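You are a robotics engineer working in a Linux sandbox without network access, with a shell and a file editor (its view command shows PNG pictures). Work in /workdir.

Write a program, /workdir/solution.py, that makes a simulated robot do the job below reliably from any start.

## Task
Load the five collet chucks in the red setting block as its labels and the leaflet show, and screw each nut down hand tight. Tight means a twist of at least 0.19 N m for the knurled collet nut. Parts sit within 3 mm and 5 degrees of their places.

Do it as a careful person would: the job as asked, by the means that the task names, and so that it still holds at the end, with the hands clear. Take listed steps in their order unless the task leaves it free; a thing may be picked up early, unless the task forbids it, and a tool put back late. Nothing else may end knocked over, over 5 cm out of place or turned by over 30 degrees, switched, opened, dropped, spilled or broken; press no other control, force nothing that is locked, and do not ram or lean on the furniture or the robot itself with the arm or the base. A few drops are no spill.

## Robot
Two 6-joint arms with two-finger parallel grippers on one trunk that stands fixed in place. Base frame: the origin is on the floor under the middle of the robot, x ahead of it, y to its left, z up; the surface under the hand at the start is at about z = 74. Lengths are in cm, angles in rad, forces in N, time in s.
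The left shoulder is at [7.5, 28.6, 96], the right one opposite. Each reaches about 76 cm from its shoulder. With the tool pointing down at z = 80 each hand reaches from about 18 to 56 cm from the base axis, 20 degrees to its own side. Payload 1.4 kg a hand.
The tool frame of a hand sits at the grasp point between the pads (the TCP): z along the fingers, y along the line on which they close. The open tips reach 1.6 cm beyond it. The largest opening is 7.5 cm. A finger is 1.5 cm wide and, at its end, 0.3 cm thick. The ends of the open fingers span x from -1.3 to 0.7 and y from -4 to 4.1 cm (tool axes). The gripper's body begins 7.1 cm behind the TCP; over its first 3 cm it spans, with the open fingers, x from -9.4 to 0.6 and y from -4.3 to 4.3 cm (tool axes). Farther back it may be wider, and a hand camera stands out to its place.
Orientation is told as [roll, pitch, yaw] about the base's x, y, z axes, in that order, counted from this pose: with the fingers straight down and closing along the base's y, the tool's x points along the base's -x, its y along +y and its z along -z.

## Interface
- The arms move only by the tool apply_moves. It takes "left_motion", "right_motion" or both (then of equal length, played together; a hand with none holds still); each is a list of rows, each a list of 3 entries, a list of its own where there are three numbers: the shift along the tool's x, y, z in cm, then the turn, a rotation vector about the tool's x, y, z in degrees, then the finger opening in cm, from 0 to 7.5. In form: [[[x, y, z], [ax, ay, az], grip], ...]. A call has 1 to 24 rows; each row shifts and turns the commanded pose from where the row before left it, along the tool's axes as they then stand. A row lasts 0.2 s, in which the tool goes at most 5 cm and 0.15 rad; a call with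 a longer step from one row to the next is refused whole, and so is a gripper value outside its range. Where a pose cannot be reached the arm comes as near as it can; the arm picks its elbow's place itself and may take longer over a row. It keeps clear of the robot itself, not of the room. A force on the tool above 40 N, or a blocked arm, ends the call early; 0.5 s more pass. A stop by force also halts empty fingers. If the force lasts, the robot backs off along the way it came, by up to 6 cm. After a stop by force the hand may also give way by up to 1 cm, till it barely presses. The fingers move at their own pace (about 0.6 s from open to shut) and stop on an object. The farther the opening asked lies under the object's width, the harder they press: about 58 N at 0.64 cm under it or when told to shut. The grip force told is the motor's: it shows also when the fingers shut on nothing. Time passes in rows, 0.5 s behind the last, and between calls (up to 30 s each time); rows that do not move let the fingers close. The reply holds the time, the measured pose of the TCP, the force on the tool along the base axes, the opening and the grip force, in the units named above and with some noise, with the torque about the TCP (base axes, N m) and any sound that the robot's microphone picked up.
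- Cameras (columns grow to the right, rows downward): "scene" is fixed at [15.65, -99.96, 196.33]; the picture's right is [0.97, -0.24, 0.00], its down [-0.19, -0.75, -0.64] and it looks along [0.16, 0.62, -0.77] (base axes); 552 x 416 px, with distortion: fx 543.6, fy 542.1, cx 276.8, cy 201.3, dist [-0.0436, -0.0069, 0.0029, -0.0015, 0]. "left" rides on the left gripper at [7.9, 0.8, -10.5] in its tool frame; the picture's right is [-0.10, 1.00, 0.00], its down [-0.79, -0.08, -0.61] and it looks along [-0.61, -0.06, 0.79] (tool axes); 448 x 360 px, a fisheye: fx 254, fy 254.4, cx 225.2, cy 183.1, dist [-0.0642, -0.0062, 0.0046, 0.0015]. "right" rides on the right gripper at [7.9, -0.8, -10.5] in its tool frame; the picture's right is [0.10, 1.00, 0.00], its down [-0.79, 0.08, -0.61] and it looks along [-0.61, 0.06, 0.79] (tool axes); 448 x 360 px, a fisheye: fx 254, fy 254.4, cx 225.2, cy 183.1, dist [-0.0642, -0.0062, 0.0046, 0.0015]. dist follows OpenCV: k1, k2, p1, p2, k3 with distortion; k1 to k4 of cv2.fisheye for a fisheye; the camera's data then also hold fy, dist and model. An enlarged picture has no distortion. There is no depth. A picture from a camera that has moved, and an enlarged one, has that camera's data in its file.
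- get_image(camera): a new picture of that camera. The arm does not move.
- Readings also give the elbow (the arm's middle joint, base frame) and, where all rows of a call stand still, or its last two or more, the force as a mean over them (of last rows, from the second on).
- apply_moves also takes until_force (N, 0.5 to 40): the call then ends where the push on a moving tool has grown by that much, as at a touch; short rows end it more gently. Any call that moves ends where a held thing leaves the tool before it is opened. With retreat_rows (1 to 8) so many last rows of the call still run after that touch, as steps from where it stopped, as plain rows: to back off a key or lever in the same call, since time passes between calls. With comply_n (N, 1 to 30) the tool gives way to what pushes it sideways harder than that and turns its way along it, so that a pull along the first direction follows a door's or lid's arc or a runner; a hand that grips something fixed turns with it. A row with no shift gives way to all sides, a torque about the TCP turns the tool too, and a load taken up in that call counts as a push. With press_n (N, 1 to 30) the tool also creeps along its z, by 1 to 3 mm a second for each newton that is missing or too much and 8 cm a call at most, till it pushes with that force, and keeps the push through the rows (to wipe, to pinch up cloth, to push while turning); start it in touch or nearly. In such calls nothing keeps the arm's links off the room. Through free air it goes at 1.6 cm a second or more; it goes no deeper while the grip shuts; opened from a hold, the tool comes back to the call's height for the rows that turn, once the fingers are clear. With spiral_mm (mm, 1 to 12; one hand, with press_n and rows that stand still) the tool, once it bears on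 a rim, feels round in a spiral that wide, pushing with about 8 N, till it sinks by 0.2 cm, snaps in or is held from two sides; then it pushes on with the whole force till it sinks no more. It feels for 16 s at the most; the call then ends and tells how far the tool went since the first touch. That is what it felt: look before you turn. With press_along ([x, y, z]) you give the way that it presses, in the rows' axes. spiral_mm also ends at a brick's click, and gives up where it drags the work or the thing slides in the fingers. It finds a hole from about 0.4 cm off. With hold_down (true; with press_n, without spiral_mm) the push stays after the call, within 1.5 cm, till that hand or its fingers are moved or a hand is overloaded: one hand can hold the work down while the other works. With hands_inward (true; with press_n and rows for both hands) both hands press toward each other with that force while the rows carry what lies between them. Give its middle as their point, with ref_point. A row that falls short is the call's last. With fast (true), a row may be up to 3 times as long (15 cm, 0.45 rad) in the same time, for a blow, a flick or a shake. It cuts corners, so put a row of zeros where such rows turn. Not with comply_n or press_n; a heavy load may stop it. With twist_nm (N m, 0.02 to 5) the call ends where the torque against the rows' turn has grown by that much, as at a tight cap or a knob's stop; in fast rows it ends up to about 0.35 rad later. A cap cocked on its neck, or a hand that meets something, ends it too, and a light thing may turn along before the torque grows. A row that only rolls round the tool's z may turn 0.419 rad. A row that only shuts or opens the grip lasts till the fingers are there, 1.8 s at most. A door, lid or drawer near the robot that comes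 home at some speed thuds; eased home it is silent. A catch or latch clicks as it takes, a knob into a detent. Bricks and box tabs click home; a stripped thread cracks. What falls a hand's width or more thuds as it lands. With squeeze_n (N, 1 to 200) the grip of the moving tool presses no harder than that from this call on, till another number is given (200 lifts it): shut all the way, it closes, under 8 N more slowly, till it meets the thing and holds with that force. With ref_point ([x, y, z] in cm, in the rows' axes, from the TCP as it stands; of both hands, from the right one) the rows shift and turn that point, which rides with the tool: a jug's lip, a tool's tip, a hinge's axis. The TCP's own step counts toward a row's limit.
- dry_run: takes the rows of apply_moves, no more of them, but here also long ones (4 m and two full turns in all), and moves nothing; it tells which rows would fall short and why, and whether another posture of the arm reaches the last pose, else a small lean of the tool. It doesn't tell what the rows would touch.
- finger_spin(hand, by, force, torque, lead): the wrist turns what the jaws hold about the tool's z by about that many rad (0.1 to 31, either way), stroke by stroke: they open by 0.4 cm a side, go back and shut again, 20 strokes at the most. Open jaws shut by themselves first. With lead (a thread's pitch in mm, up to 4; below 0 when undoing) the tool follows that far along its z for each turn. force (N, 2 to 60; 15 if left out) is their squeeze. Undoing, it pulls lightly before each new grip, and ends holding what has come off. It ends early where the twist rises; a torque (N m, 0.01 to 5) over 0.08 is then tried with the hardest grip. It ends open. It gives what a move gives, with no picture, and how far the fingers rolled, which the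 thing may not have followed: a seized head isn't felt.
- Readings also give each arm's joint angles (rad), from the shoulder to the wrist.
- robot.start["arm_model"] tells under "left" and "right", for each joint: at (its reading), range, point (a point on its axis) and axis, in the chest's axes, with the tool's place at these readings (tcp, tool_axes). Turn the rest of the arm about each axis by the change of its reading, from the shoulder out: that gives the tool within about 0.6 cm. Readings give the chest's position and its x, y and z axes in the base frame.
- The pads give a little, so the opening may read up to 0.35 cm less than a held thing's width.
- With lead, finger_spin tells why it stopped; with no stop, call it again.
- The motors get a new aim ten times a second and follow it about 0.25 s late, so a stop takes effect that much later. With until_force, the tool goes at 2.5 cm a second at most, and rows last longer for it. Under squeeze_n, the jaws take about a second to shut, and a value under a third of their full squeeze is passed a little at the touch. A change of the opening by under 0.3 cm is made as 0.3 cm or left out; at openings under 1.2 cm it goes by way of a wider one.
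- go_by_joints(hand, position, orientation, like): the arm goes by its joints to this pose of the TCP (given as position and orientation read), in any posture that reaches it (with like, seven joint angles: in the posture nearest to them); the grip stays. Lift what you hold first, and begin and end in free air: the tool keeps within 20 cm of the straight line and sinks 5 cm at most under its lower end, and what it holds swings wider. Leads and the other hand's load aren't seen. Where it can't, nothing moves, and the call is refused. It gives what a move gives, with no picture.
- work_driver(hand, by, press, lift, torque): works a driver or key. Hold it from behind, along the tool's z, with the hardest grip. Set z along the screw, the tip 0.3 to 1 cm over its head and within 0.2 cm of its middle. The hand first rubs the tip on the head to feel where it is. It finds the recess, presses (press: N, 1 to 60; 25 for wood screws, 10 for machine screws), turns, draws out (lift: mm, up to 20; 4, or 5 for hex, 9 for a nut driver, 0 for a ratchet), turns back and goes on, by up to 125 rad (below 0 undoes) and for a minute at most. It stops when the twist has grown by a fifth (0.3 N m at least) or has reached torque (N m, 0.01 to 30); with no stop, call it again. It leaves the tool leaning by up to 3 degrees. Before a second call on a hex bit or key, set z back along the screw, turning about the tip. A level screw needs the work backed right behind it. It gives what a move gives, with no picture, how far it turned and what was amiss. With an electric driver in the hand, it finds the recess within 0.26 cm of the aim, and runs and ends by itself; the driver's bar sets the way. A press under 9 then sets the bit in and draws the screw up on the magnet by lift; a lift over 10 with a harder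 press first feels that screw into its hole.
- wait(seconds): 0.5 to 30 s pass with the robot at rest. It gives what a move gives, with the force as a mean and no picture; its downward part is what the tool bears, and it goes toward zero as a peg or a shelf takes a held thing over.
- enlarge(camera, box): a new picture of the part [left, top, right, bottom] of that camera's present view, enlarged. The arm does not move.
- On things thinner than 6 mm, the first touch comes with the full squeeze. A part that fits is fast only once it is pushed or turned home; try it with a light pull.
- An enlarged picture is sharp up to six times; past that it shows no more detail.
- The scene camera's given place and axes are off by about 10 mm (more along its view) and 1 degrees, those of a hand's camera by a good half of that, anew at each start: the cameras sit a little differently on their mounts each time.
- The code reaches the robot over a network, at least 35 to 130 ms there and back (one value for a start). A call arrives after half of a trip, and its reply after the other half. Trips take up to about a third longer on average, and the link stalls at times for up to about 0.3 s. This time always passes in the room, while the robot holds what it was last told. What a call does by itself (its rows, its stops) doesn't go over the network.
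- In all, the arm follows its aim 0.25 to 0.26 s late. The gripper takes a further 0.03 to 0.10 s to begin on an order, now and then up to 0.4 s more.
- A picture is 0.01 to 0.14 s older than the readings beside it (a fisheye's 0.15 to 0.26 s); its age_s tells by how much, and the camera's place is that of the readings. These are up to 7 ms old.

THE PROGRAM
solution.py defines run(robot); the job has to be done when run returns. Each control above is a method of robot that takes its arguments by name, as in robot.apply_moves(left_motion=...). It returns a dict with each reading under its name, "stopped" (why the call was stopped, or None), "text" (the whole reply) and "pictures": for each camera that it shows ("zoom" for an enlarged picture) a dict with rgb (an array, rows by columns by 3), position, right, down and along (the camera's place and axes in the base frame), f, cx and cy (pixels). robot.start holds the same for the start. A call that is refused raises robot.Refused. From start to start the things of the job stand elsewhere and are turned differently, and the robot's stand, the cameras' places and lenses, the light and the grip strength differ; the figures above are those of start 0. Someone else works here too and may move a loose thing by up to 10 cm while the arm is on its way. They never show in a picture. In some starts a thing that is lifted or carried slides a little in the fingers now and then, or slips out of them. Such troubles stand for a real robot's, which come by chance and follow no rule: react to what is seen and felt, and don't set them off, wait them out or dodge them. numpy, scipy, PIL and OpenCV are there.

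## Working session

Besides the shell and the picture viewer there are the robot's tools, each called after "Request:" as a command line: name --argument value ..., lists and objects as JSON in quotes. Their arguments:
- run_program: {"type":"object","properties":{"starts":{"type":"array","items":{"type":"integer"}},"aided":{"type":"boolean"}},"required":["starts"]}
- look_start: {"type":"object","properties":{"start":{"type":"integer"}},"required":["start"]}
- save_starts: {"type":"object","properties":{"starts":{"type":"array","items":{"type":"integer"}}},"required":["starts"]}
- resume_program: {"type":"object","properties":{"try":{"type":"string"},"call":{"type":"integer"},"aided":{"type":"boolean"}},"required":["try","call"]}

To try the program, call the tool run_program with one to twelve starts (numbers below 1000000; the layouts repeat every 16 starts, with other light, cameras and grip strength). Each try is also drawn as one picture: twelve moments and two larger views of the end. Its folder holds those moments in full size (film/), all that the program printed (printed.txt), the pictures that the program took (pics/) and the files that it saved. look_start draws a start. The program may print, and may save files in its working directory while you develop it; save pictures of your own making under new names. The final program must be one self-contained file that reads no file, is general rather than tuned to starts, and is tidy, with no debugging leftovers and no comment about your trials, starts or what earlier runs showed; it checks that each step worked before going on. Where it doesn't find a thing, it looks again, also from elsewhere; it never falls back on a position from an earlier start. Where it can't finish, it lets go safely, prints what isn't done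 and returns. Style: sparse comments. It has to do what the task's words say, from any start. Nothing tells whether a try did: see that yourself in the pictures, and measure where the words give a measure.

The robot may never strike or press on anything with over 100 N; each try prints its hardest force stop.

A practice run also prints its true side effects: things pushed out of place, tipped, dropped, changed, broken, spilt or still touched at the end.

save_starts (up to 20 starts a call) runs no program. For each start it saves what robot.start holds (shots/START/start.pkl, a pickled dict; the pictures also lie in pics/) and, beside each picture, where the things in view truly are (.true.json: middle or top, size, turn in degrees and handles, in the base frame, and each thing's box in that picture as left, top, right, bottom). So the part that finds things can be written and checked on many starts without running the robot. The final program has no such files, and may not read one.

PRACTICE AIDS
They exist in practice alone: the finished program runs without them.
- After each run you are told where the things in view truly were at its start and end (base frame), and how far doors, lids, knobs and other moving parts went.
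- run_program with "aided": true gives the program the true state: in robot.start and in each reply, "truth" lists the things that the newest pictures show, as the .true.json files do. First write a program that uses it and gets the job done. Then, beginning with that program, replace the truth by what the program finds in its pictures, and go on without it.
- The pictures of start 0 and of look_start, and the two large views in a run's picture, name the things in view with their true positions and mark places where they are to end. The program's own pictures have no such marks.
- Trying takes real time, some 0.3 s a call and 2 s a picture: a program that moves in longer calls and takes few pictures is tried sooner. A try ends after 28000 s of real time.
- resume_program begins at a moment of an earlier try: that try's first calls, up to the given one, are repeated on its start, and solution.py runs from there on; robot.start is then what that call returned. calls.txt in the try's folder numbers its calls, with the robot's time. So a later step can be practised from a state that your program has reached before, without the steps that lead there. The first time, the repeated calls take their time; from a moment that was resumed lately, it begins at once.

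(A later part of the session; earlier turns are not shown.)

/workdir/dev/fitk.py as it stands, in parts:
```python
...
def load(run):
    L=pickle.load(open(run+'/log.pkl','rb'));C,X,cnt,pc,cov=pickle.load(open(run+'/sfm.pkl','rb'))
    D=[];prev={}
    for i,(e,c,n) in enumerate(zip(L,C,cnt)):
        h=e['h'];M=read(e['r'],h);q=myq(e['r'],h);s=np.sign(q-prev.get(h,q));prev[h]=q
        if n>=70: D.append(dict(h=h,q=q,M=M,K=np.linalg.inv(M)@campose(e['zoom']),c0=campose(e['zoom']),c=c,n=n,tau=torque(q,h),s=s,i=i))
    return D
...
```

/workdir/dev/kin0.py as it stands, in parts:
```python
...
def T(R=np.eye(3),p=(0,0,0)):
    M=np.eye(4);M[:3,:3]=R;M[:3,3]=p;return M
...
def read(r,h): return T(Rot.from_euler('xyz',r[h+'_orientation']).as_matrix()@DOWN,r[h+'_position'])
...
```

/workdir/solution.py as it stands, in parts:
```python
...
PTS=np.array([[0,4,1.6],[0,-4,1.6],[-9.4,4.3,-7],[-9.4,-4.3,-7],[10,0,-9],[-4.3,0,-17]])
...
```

```bash
mkdir -p /workdir/dev/src && cd /workdir/dev && cat > src/00_head.py <<'EOF'
"""Loads five collet chucks in the setting block: chucks, collets, cutters, then nuts. Units: cm, rad, N."""
import itertools
from dataclasses import dataclass, field

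import cv2
import numpy as np
import scipy.sparse as sparse
from scipy import ndimage
from scipy.spatial.transform import Rotation

cv2.setNumThreads(1)
X, Y, Z = np.eye(3)
DOWN = np.diag([-1.0, 1.0, -1.0])


class Trouble(Exception):
    """A step did not work out."""


# ---------------------------------------------------------------- geometry

def unit(v):
    v = np.asarray(v, float)
    return v / (np.linalg.norm(v, axis=-1, keepdims=True) + 1e-12)


def norm(v):
    return np.linalg.norm(v, axis=-1)


def skew(v):
    v = np.asarray(v, float)
    k = np.zeros(v.shape[:-1] + (3, 3))
    k[..., 0, 1], k[..., 0, 2], k[..., 1, 2] = -v[..., 2], v[..., 1], -v[..., 0]
    return k - np.swapaxes(k, -1, -2)


def turn(v):
    v = np.asarray(v, float)
    a = norm(v)[..., None, None]
    k = skew(unit(v))
    return np.eye(3) + np.sin(a) * k + (1 - np.cos(a)) * (k @ k)


def about(axis, angle):
    return turn(np.multiply.outer(angle, axis))


def turn_vector(rot):
    return Rotation.from_matrix(rot).as_rotvec()


def turn_between(a, b):
    c = np.cross(a, b)
    return turn(unit(c) * np.arctan2(norm(c), np.dot(a, b)))


def frame(rot=np.eye(3), pos=(0, 0, 0)):
    rot, pos = np.asarray(rot, float), np.asarray(pos, float)
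    m = np.zeros(np.broadcast_shapes(rot.shape[:-2], pos.shape[:-1]) + (4, 4))
    m[..., :3, :3], m[..., :3, 3], m[..., 3, 3] = rot, pos, 1
    return m


def inverse(m):
    rot = np.swapaxes(m[..., :3, :3], -1, -2)
    return frame(rot, -(rot @ m[..., :3, 3:])[..., 0])


def carry(m, points):
    return np.asarray(points, float) @ np.swapaxes(m[..., :3, :3], -1, -2) + m[..., None, :3, 3]


def shifted(m, by):
    return frame(m[..., :3, :3], m[..., :3, 3] + by)


def swung(m, rot, centre):
    return frame(rot, centre - rot @ centre) @ m


def nudge(v):
    return frame(turn(v[3:]), v[:3])


def blend(a, b, steps):
    t = np.linspace(0, 1, steps + 1)[1:, None]
    rot = a[:3, :3] @ turn(t * turn_vector(a[:3, :3].T @ b[:3, :3]))
    return frame(rot, a[:3, 3] + t * (b[:3, 3] - a[:3, 3]))


def wrap(angle, period=2 * np.pi):
    return (angle + period / 2) % period - period / 2


def heading(v):
    return np.arctan2(v[..., 1], v[..., 0])


EOF
cat > src/10_arm.py <<'EOF'
# ---------------------------------------------------------------- arm model

UPPER, FORE, WRIST, BEND = 26.4, 25.214, 7.407, 0.2405
TIP = np.array([4.4, 0.0, 16.62])
LOW = np.array([-2.5, -1.53, BEND + 0.2, -1.535, -1.535, -2.059])
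HIGH = np.array([2.5, 2.05, 3.05, 1.535, 1.535, 2.059])
PLAY = np.radians([0.125, 0, 0, 0, 0.055, 0.027])
SAG = np.radians([0, 0.052, 0.04, 0.37, 1.0, 0])
MASSES = (1.25, 0.85, 0.45, 0.35, 0.5)


class Arm:
    """Kinematics of one arm, and what has been learnt about the errors of its readings."""

    def __init__(self, name, start):
        self.name, self.side = name, 1 if name == "left" else -1
        self.base = np.array([6.0, 30.0 * self.side, 96.0])
        self.offsets, self.play, self.sag = np.zeros(6), np.zeros(6), SAG.copy()
        self.read = self.pose_in(start)
        self.given_mount = inverse(self.read) @ camera_pose(start["pictures"][name])
        self.mount = self.given_mount.copy()
        self.joints = self.inverse(self.read)[0]
        self.width = self.grip = start[name + "_width"]
        self.load = None

    def pose_in(self, reply):
        rot = Rotation.from_euler("xyz", reply[self.name + "_orientation"]).as_matrix()
        return frame(rot @ DOWN, reply[self.name + "_position"])

    def chain(self, q):
        """Points on the six joints, their axes and the tool's pose."""
        q0, q1, q2, q3, q4, q5 = np.moveaxis(q, -1, 0)
        yaw = about(Z, q0)
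        out, side = yaw[..., 0], yaw[..., 1]

        def link(pitch):
            return np.sin(pitch)[..., None] * out + np.cos(pitch)[..., None] * Z

        p1 = self.base + 2 * out
        p2 = p1 + UPPER * link(q1)
        p3 = p2 + FORE * link(q1 + q2 - BEND)
        p4 = p3 + WRIST * link(q1 + q2 + q3)
        wrist = yaw @ about(Y, q1 + q2 + q3)
        rot = wrist @ about(X, -q4) @ about(Z, q5)
        points = np.stack([p1 - 2 * out, p1, p2, p3, p4, p4], -2)
        axes = np.stack([yaw[..., 2], side, side, side, -wrist[..., 0], rot[..., 2]], -2)
        return points, axes, frame(rot, p4 + rot @ TIP)

    def forward(self, q):
        return self.chain(q)[2]

    def inverse(self, pose):
        """Joint angles for a pose, and their least distance from a limit (below 0: out of reach)."""
        rot = pose[..., :3, :3]
        w = pose[..., :3, 3] - rot @ TIP - self.base
        q0 = heading(w)
        m = about(Z, -q0) @ rot
        q4 = np.arcsin(np.clip(m[..., 1, 2], -1, 1))
        pitch = np.arctan2(m[..., 0, 2], m[..., 2, 2]) % (2 * np.pi)
        r = norm(w[..., :2]) - 2 - WRIST * np.sin(pitch)
        z = w[..., 2] - WRIST * np.cos(pitch)
        c = (r * r + z * z - UPPER ** 2 - FORE ** 2) / (2 * UPPER * FORE)
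        elbow = np.arccos(np.clip(c, -1, 1))
        q1 = np.arctan2(r, z) - np.arctan2(FORE * np.sin(elbow), UPPER + FORE * np.cos(elbow))
        q = np.stack([q0, q1, elbow + BEND, pitch - q1 - elbow - BEND, q4, np.arctan2(m[..., 1, 0], m[..., 1, 1])], -1)
        return q, self.room(q)

    def room(self, q):
        q = q - self.offsets
        return np.minimum(q - LOW, HIGH - q).min(-1)

    def torques(self, q):
        p, axes, tool = self.chain(q)
        centres = [(p[..., k, :] + p[..., k + 1, :]) / 2 for k in (1, 2, 3)]
        centres += [p[..., 4, :] + d * tool[..., :3, 2] for d in (3, 8)]
        total = np.zeros(np.shape(q))
        for k, (centre, mass) in enumerate(zip(centres, MASSES)):
            moment = (np.cross(centre[..., None, :] - p, -0.0981 * mass * Z) * axes).sum(-1)
            total[..., :k + 2] += moment[..., :k + 2]
        return total

    def bias(self, q):
        return self.offsets + self.sag * self.torques(q)

    def follow(self, q):
        self.play = np.clip(self.play - (q - self.joints), -PLAY, PLAY)
        self.joints = q

    def true_joints(self, q=None, play=None):
        q, play = (self.joints, self.play) if q is None else (q, play)
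        return q + self.bias(q) + play

    @property
    def tool(self):
        return self.forward(self.true_joints())

    def camera(self, q=None, play=None):
        return self.forward(self.true_joints(q, play)) @ self.mount


EOF
cat > src/20_view.py <<'EOF'
# ---------------------------------------------------------------- pictures

def camera_pose(picture):
    u, _, vt = np.linalg.svd(np.array([picture["right"], picture["down"], picture["along"]], float).T)
    return frame(u @ vt, picture["position"])


class View:
    """An enlarged picture of a hand's camera, with the best known pose of that camera."""

    def __init__(self, picture, arm):
        self.rgb, self.f = np.ascontiguousarray(picture["rgb"]), float(picture["f"])
        self.centre = np.array([picture["cx"], picture["cy"]], float) - 0.5
        self.size = np.array(self.rgb.shape[1::-1])
        self.arm, self.width = arm, arm.width
        self.joints = arm.inverse(camera_pose(picture) @ inverse(arm.given_mount))[0]
        self.play = arm.play.copy()
        self.pose = arm.camera(self.joints, self.play)

    @property
    def eye(self):
        return self.pose[:3, 3]

    @property
    def tool(self):
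        return self.pose @ inverse(self.arm.mount)

    def project(self, points):
        c = (points - self.eye) @ self.pose[:3, :3]
        return c[..., :2] / np.maximum(c[..., 2:], 0.5) * self.f + self.centre

    def inside(self, uv, border=2):
        return ((uv >= border) & (uv <= self.size - 1 - border)).all(-1)

    def own_rays(self, uv):
        d = (np.asarray(uv, float) - self.centre) / self.f
        return unit(np.concatenate([d, np.ones(d.shape[:-1] + (1,))], -1))

    def rays(self, uv):
        return self.own_rays(uv) @ self.pose[:3, :3].T


def sample(image, uv):
    flat = np.ascontiguousarray(uv, np.float32).reshape(-1, 2)
    rows = np.resize(flat, (len(flat) // 1024 + 1, 1024, 2))
    out = cv2.remap(image, rows, None, cv2.INTER_LINEAR, borderMode=cv2.BORDER_REPLICATE)
    return out.reshape(-1, *image.shape[2:])[:len(flat)].reshape(uv.shape[:-1] + image.shape[2:])


def fisheye_pixels(lens, rays):
    r = norm(rays[..., :2]) + 1e-9
    a = np.arctan2(r, rays[..., 2])
    bent = a * (1 + sum(k * a ** (2 * i + 2) for i, k in enumerate(lens["dist"])))
    return rays[..., :2] * (bent / r)[..., None] * [lens["f"], lens["fy"]] + [lens["cx"], lens["cy"]]


EOF
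cat > build.py <<'EOF'
import glob,sys
def text(extra=()):
    return ''.join(open(f).read() for f in sorted(glob.glob('/workdir/dev/src/*.py')))+''.join('\n\n'+open(f).read() for f in extra)
if __name__=='__main__':
    open('/workdir/dev/sol.py','w').write(text())
    open('/workdir/solution.py','w').write(text(sys.argv[1:]).rstrip()+'\n')
EOF
cat > pick_survey.py <<'EOF'
import pickle
from sol import *
np.set_printoptions(precision=2,suppress=True,linewidth=200)
st=pickle.load(open('../shots/0/start.pkl','rb'));A=Arm('left',st);B=Arm('right',st)
rng=np.random.default_rng(0)
q=rng.uniform([-1.3,-0.9,0.7,0,-0.9,-1.9],[0.9,1.0,2.7,1.42,0.9,1.9],(400000,6))
M=A.forward(q);PTS=np.array([[0,4,1.6],[0,-4,1.6],[-9.4,4.3,-7],[-9.4,-4.3,-7],[9.5,0,-9],[-4.3,0,-17]])
P=carry(M,PTS);C=M@A.mount
ok=(P[...,2].min(1)>90.5)&(P[...,0].max(1)<49)&(P[...,0].min(1)>14)&(P[...,1].min(1)>-6)&(C[:,2,3]>99)&(C[:,2,3]<116)&(M[:,2,2]<-0.75)
q=q[ok][:4000];C=C[ok][:4000];print(len(q))
gx,gy=np.meshgrid(np.arange(20,73,3.),np.arange(-60,61,3.));G=np.c_[gx.ravel(),gy.ravel(),np.full(gx.size,75.)]
mir=np.array([np.argmin(norm(G-g*[1,-1,1])) for g in G])
def vis(C,G):
    c=np.einsum('ngi,nij->ngj',G-C[:,None,:3,3],C[:,:3,:3]);x=c[...,0]/np.maximum(c[...,2],.1);y=c[...,1]/np.maximum(c[...,2],.1)
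    fing=(y>-0.12)&(abs(x)>0.22)&(abs(x)<0.33+0.9*(y+.12))
    return (abs(x)<.93)&(y>-1.4)&(y<.45)&~fing,c
V,c=vis(C,G);d=unit(G-C[:,None,:3,3]);dist=norm(c)
W=V*np.clip(-d[...,2],0,1)**2*np.clip(35/dist,0,1)**1.5
F=np.array([[x,y,z] for y in np.linspace(-14,14,5) for x,z in [(50,79),(70,78),(76,88),(82,97)]]+[[x,y,76] for x in (35,50) for y in (-40,-20,0,20,40)],float)
VF,cF=vis(C,F)
p,ax,_=A.chain(q)
def jac(i,F,c):
    R=C[i,:3,:3];J=np.concatenate([np.einsum('ji,fkj->fik',R,np.cross(ax[i],F[:,None]-p[i])),np.broadcast_to(np.eye(3),(len(F),3,3)),-skew(c)],2)
    return J
I=[]
for i in range(len(q)):
    J=jac(i,F,cF[i]);u=unit(cF[i]);Pm=np.eye(3)-u[:,:,None]*u[:,None,:]
    Jx=np.zeros((len(F),3,6));Jx[:,:,:3]=C[i,:3,:3].T;Jx[:,:,3:]=-C[i,:3,:3].T@skew(F-[60,0,80])
    Jf=(Pm@np.concatenate([J,Jx],2))[VF[i]].reshape(-1,18);I.append(Jf.T@Jf/max(VF[i].sum(),10)/0.03**2)
I=np.array(I)
qt=rng.uniform([-1.1,0.2,0.6,0,-0.7,-1.5],[0.6,1.4,2.2,1.5,0.7,1.5],(40000,6));Mt=A.forward(qt);k=(Mt[:,2,3]>75)&(Mt[:,2,3]<92)&(Mt[:,0,3]>30)&(Mt[:,2,2]<-.4);qt=qt[k][:200];pt,at,Mt=A.chain(qt)
Jt=np.zeros((200,3,18));Jt[:,:,:6]=np.swapaxes(np.cross(at,Mt[:,None,:3,3]-pt),1,2);Ct=Mt@A.mount;Jt[:,:,6:9]=Ct[:,:3,:3];Jt[:,:,9:12]=-Ct[:,:3,:3]@skew(inverse(A.mount)[:3,3]);Jt[:,:,12:15]=np.eye(3);Jt[:,:,15:]=-skew(Mt[:,:3,3]-[60,0,80])
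Q=np.einsum('nij,nik->jk',Jt,Jt)/200
I0=np.diag(1/np.r_[[.03]*6,[.5]*3,[.01]*3,[30]*3,[1]*3]**2)
def cost(Is,Ws):
    e=np.sqrt(np.einsum('ij,nji->n',Q,np.linalg.inv(Is)));cov=Ws+Ws[:,mir]
    return e,np.exp(-cov/0.8).mean(1)
S=list(rng.integers(len(q),size=12))
for it in range(60):
    k=it%12;rest=S[:k]+S[k+1:];e,cv=cost(I0+I[rest].sum(0)+I,W[rest].sum(0)+W)
    sep=np.min(norm(C[:,None,:3,3]-C[rest,:3,3]),1);S[k]=np.argmin(e*4+cv+0.01*np.maximum(0,9-sep))
print(e[S[k]],cv[S[k]])
best=None
for t in range(300):
    o=list(rng.permutation(S));L=lambda o:sum(abs((q[a]-q[b])*[2,1,1,1,1,1]).max() for a,b in zip(o,o[1:]))
    imp=True
    while imp:
        imp=False
        for i in range(12):
            for j in range(i+2,13):
                n=o[:i]+o[i:j][::-1]+o[j:]
                if L(n)<L(o)-1e-9:o=n;imp=True
    if best is None or L(o)<L(best):best=o
    if t>10:break
print(L(best))
for i in best: print(np.round(q[i],2).tolist(),',  #',C[i,:3,3],A.forward(q[i])[:3,3],VF[i].sum())
cov=W[best].sum(0);print((cov+cov[mir]).reshape(gx.shape)[20::2,::2])
EOF
python3 build.py && python3 pick_survey.py
```

```text
4000
0.059161137428915204 0.028681276940029657
12.185592984035383
[-0.59, 0.16, 1.81, 0.7, -0.57, -1.72] ,  # [ 27.4   -0.65 113.26] [ 32.58  -2.84 101.35] 10
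[-0.46, 0.44, 1.5, 1.03, 0.06, -1.73] ,  # [ 38.47   0.85 102.85] [43.33  7.94 92.87] 13
[-0.49, -0.37, 1.75, 1.31, 0.54, -1.21] ,  # [ 19.63  15.38 112.54] [ 29.9   22.95 109.25] 12
[-1.15, -0.11, 2.24, 1.37, 0.53, 0.2] ,  # [ 14.54  25.07 108.06] [19.1  23.18 95.85] 9
[-0.54, 0.58, 1.2, 1.24, -0.23, 1.26] ,  # [ 46.15  17.92 102.64] [43.43  7.95 94.48] 10
[-0.07, 0.05, 2.04, 0.51, 0.22, 1.25] ,  # [ 37.28  40.7  104.43] [44.49 34.92 95.05] 10
[0.22, 0.17, 1.52, 1.19, 0.13, 1.9] ,  # [ 41.63  50.33 114.65] [ 42.73  44.6  102.85] 9
[0.72, -0.73, 2.38, 0.89, -0.27, 1.71] ,  # [ 15.02  51.12 107.64] [24.1  45.44 99.97] 14
[0.86, 0.69, 1.01, 1.14, -0.53, 1.55] ,  # [ 32.67  72.89 101.06] [42.54 65.75 96.05] 12
[0.6, 0.27, 1.07, 1.3, -0.49, -0.01] ,  # [ 29.68  43.53 115.43] [ 42.1   45.32 111.44] 10
[0.88, 0.0, 2.02, 1.3, -0.62, -0.18] ,  # [ 17.69  36.7  107.98] [25.92 37.92 97.77] 19
[0.34, 0.26, 1.64, 1.19, -0.46, -1.76] ,  # [ 44.35  29.14 112.  ] [43.55 31.48 99.07] 10
[[2.3  3.25 4.21 6.03 5.82 5.71 4.92 4.63 1.93]
 [2.87 3.53 4.36 5.34 5.9  5.56 4.71 3.88 2.24]
 [2.85 4.5  4.43 3.99 4.72 4.99 4.39 3.07 1.83]
 [2.95 4.05 5.06 4.59 4.66 3.35 2.96 2.   1.58]
 [3.22 3.78 4.72 4.85 3.48 3.71 3.31 2.62 2.09]
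 [3.45 3.79 2.91 4.55 4.41 4.52 3.14 2.42 2.16]
 [3.43 4.06 3.1  5.   4.41 4.57 3.64 2.77 2.26]
 [3.34 3.83 3.18 4.93 5.03 3.77 3.08 2.76 2.2 ]
 [3.12 3.49 2.92 4.72 4.85 3.58 3.01 2.8  2.1 ]
 [2.75 2.3  2.17 3.08 3.25 3.44 2.84 2.59 1.99]
 [1.47 1.81 1.89 2.51 2.51 2.58 2.09 1.98 1.79]]
```

```bash
cd /workdir/dev && cat > src/50_body.py <<'EOF'
# ---------------------------------------------------------------- moving and looking

WIDE = (76, 0, 374, 230)


def row_lengths(poses):
    step = inverse(poses[:-1]) @ poses[1:]
    return np.maximum(norm(step[:, :3, 3]) / 4.6, norm(turn_vector(step[:, :3, :3])) / 0.138)


class Body:
    """The robot's controls, in terms of true poses."""

    def __init__(self, robot):
        self.robot, self.reply = robot, robot.start
        self.arms = [Arm(name, robot.start) for name in ("left", "right")]
        self.lens = {arm: robot.start["pictures"][arm.name] for arm in self.arms}

    def other(self, arm):
        return self.arms[arm is self.arms[0]]

    def take(self, reply):
        self.reply = reply
        for arm in self.arms:
            arm.read = arm.pose_in(reply)
            arm.follow(arm.inverse(arm.read)[0])
            arm.width = reply[arm.name + "_width"]
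        return reply

    def wait(self, seconds=0.5):
        return self.take(self.robot.wait(seconds=seconds))

    @staticmethod
    def paced(arm, way, speed, count=None):
        """Joint readings to aim at, one a row, along a list of true joint angles; it starts and ends gently."""
        q = np.vstack([arm.true_joints()] + list(way))
        q = np.vstack([np.linspace(a, b, 8, endpoint=False) for a, b in zip(q[:-1], q[1:])] + [q[-1:]])
        along = np.r_[0, np.cumsum(row_lengths(arm.forward(q)) + 1e-7)]
        count = count or int(np.ceil(along[-1] / speed + (1.5 if along[-1] > speed / 2 else 0)))
        steps = np.ones(count)
        steps[[0, -1]] = 0.4 if count > 2 else 1
        at = np.cumsum(steps) / steps.sum() * along[-1]
        q = np.stack([np.interp(at, along, column) for column in q.T], -1)
        return q - arm.bias(q) - arm.play

    def drive(self, ways, speed=0.95, **options):
        """Runs the arms through lists of true joint angles; gives the reason if it was stopped."""
        count = max(len(self.paced(arm, way, speed)) for arm, way in ways.items())
        aims = {arm: self.paced(arm, way, speed, count) for arm, way in ways.items()}
        rows = {}
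        for arm, q in aims.items():
            poses = arm.forward(np.vstack([arm.joints, q]))
            rows[arm] = [[m[:3, 3].tolist(), np.degrees(turn_vector(m[:3, :3])).tolist(), arm.grip]
                         for m in inverse(poses[:-1]) @ poses[1:]]
        for first in range(0, count, 24):
            part = slice(first, first + 24)
            reply = self.robot.apply_moves(**{arm.name + "_motion": rows[arm][part] for arm in rows}, **options)
            if not reply["stopped"] and count > 3:
                for arm in aims:
                    for q in aims[arm][part][:-1]:
                        arm.follow(q)
            if self.take(reply)["stopped"]:
                return reply["stopped"]
        return None

    def set_grip(self, arm, width, **options):
        arm.grip = float(np.clip(width, 0, 7.5))
        return self.take(self.robot.apply_moves(**{arm.name + "_motion": [[[0, 0, 0], [0, 0, 0], arm.grip]]}, **options))

    def look(self, arm, box=WIDE):
        return View(self.robot.enlarge(camera=arm.name, box=list(box))["pictures"]["zoom"], arm)

    def look_at(self, arm, points, margin=1.0):
        """The sharpest picture that shows these points with a margin round them."""
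        lens, c = self.lens[arm], carry(inverse(arm.camera()), np.reshape(points, (-1, 3)))
        flat, pad = c[:, :2] / np.maximum(c[:, 2:], 1), margin / max(c[:, 2].min(), 1)
        low, high = flat.min(0) - pad, flat.max(0) + pad
        middle, half = (low + high) / 2, max((high - low).max() / 2, 0.15)
        size = np.array(lens["rgb"].shape[1::-1])
        aim = np.clip(fisheye_pixels(lens, np.r_[middle, 1.0]), 12, size - 12)
        box = None
        for reach in np.linspace(8, 190, 92):
            box = np.r_[np.maximum(aim - reach, 0), np.minimum(aim + reach, size)]
            corners = np.array([box[[i, j]] for i in (0, 2) for j in (1, 3)])
            spans = cv2.fisheye.undistortPoints(
                corners[None], np.array([[lens["f"], 0, lens["cx"]], [0, lens["fy"], lens["cy"]], [0, 0, 1]]),
                np.asarray(lens["dist"], float))[0]
            got = np.ptp(spans, axis=0).max() / 2
            if got >= half + abs((spans.min(0) + spans.max(0)) / 2 - middle).max():
                break
        return self.look(arm, np.round(box).astype(int).tolist())


EOF
cat > src/60_survey.py <<'EOF'
# ---------------------------------------------------------------- survey

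MIRROR = np.array([-1, 1, 1, 1, -1, -1])
SURVEY = np.array([
    [-0.59, 0.16, 1.81, 0.70, -0.57, -1.72], [-0.46, 0.44, 1.50, 1.03, 0.06, -1.73],
    [-0.49, -0.37, 1.75, 1.31, 0.54, -1.21], [-1.10, -0.11, 2.20, 1.37, 0.53, 0.20],
    [-0.54, 0.58, 1.20, 1.24, -0.23, 1.26], [-0.07, 0.05, 2.04, 0.51, 0.22, 1.25],
    [0.22, 0.17, 1.52, 1.19, 0.13, 1.90], [0.72, -0.73, 2.38, 0.89, -0.27, 1.71],
    [0.65, 0.55, 1.15, 1.14, -0.45, 1.55], [0.60, 0.27, 1.07, 1.30, -0.49, -0.01],
    [0.88, 0.00, 2.02, 1.30, -0.62, -0.18], [0.34, 0.26, 1.64, 1.19, -0.46, -1.76]])
PARK = np.array([0.55, -0.55, 2.0, 1.35, 0.0, 0.0])


def own_side(arm, q):
    return q if arm.side > 0 else q * MIRROR


EOF
cat > x_data.py <<'EOF'
def run(robot):
    import pickle,time
    t0=time.time()
    b=Body(robot);L,R=b.arms;log=[]
    def snap(arm,tag,box=WIDE):
        p=robot.enlarge(camera=arm.name,box=list(box))['pictures']['zoom']
        log.append(dict(h=arm.name,tag=tag,pic=p,play=arm.play.copy(),width=arm.width,joints={a.name:a.joints.copy() for a in b.arms}))
    b.drive({R:[own_side(R,PARK)]})
    for ql,qr in zip(SURVEY,SURVEY[::-1]):
        s=b.drive({L:[ql],R:[qr*MIRROR]})
        if s: print(s)
        for a in b.arms: snap(a,'survey')
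    print('survey',b.reply['clock'],time.time()-t0)
    b.drive({R:[own_side(R,PARK)]})
    b.drive({L:[PARK]})
    for w in (7.5,5,2.5,0):
        for a in b.arms:
            b.set_grip(a,w)
            snap(a,'finger',(110,110,340,330))
            if w in (7.5,0): snap(a,'finger',(125,125,195,195) if w else (190,125,260,195))
            if w==7.5: snap(a,'finger',(260,125,330,195))
    for a in b.arms: a.grip=7.5
    for a in b.arms:
        for p,yaw,pit in [([45,8,92],-0.4,-0.3),([50,-5,93],-0.7,-0.8),([48,5,92],-1.2,-0.5),([50,20,93],0.3,-0.6)]:
            M=frame(about(Z,yaw*a.side)@about(Y,pit)@DOWN,np.array(p)*[1,a.side,1]);q,room=a.inverse(M)
            if room<0.02: print('no',p);continue
            b.drive({a:[q]});snap(a,'held',(104,20,344,260))
        b.drive({a:[own_side(a,PARK)]})
    pickle.dump(log,open('log.pkl','wb'))
    print('real',time.time()-t0,time.ctime(t0))
EOF
python3 build.py x_data.py
```

```text
(no output)
```

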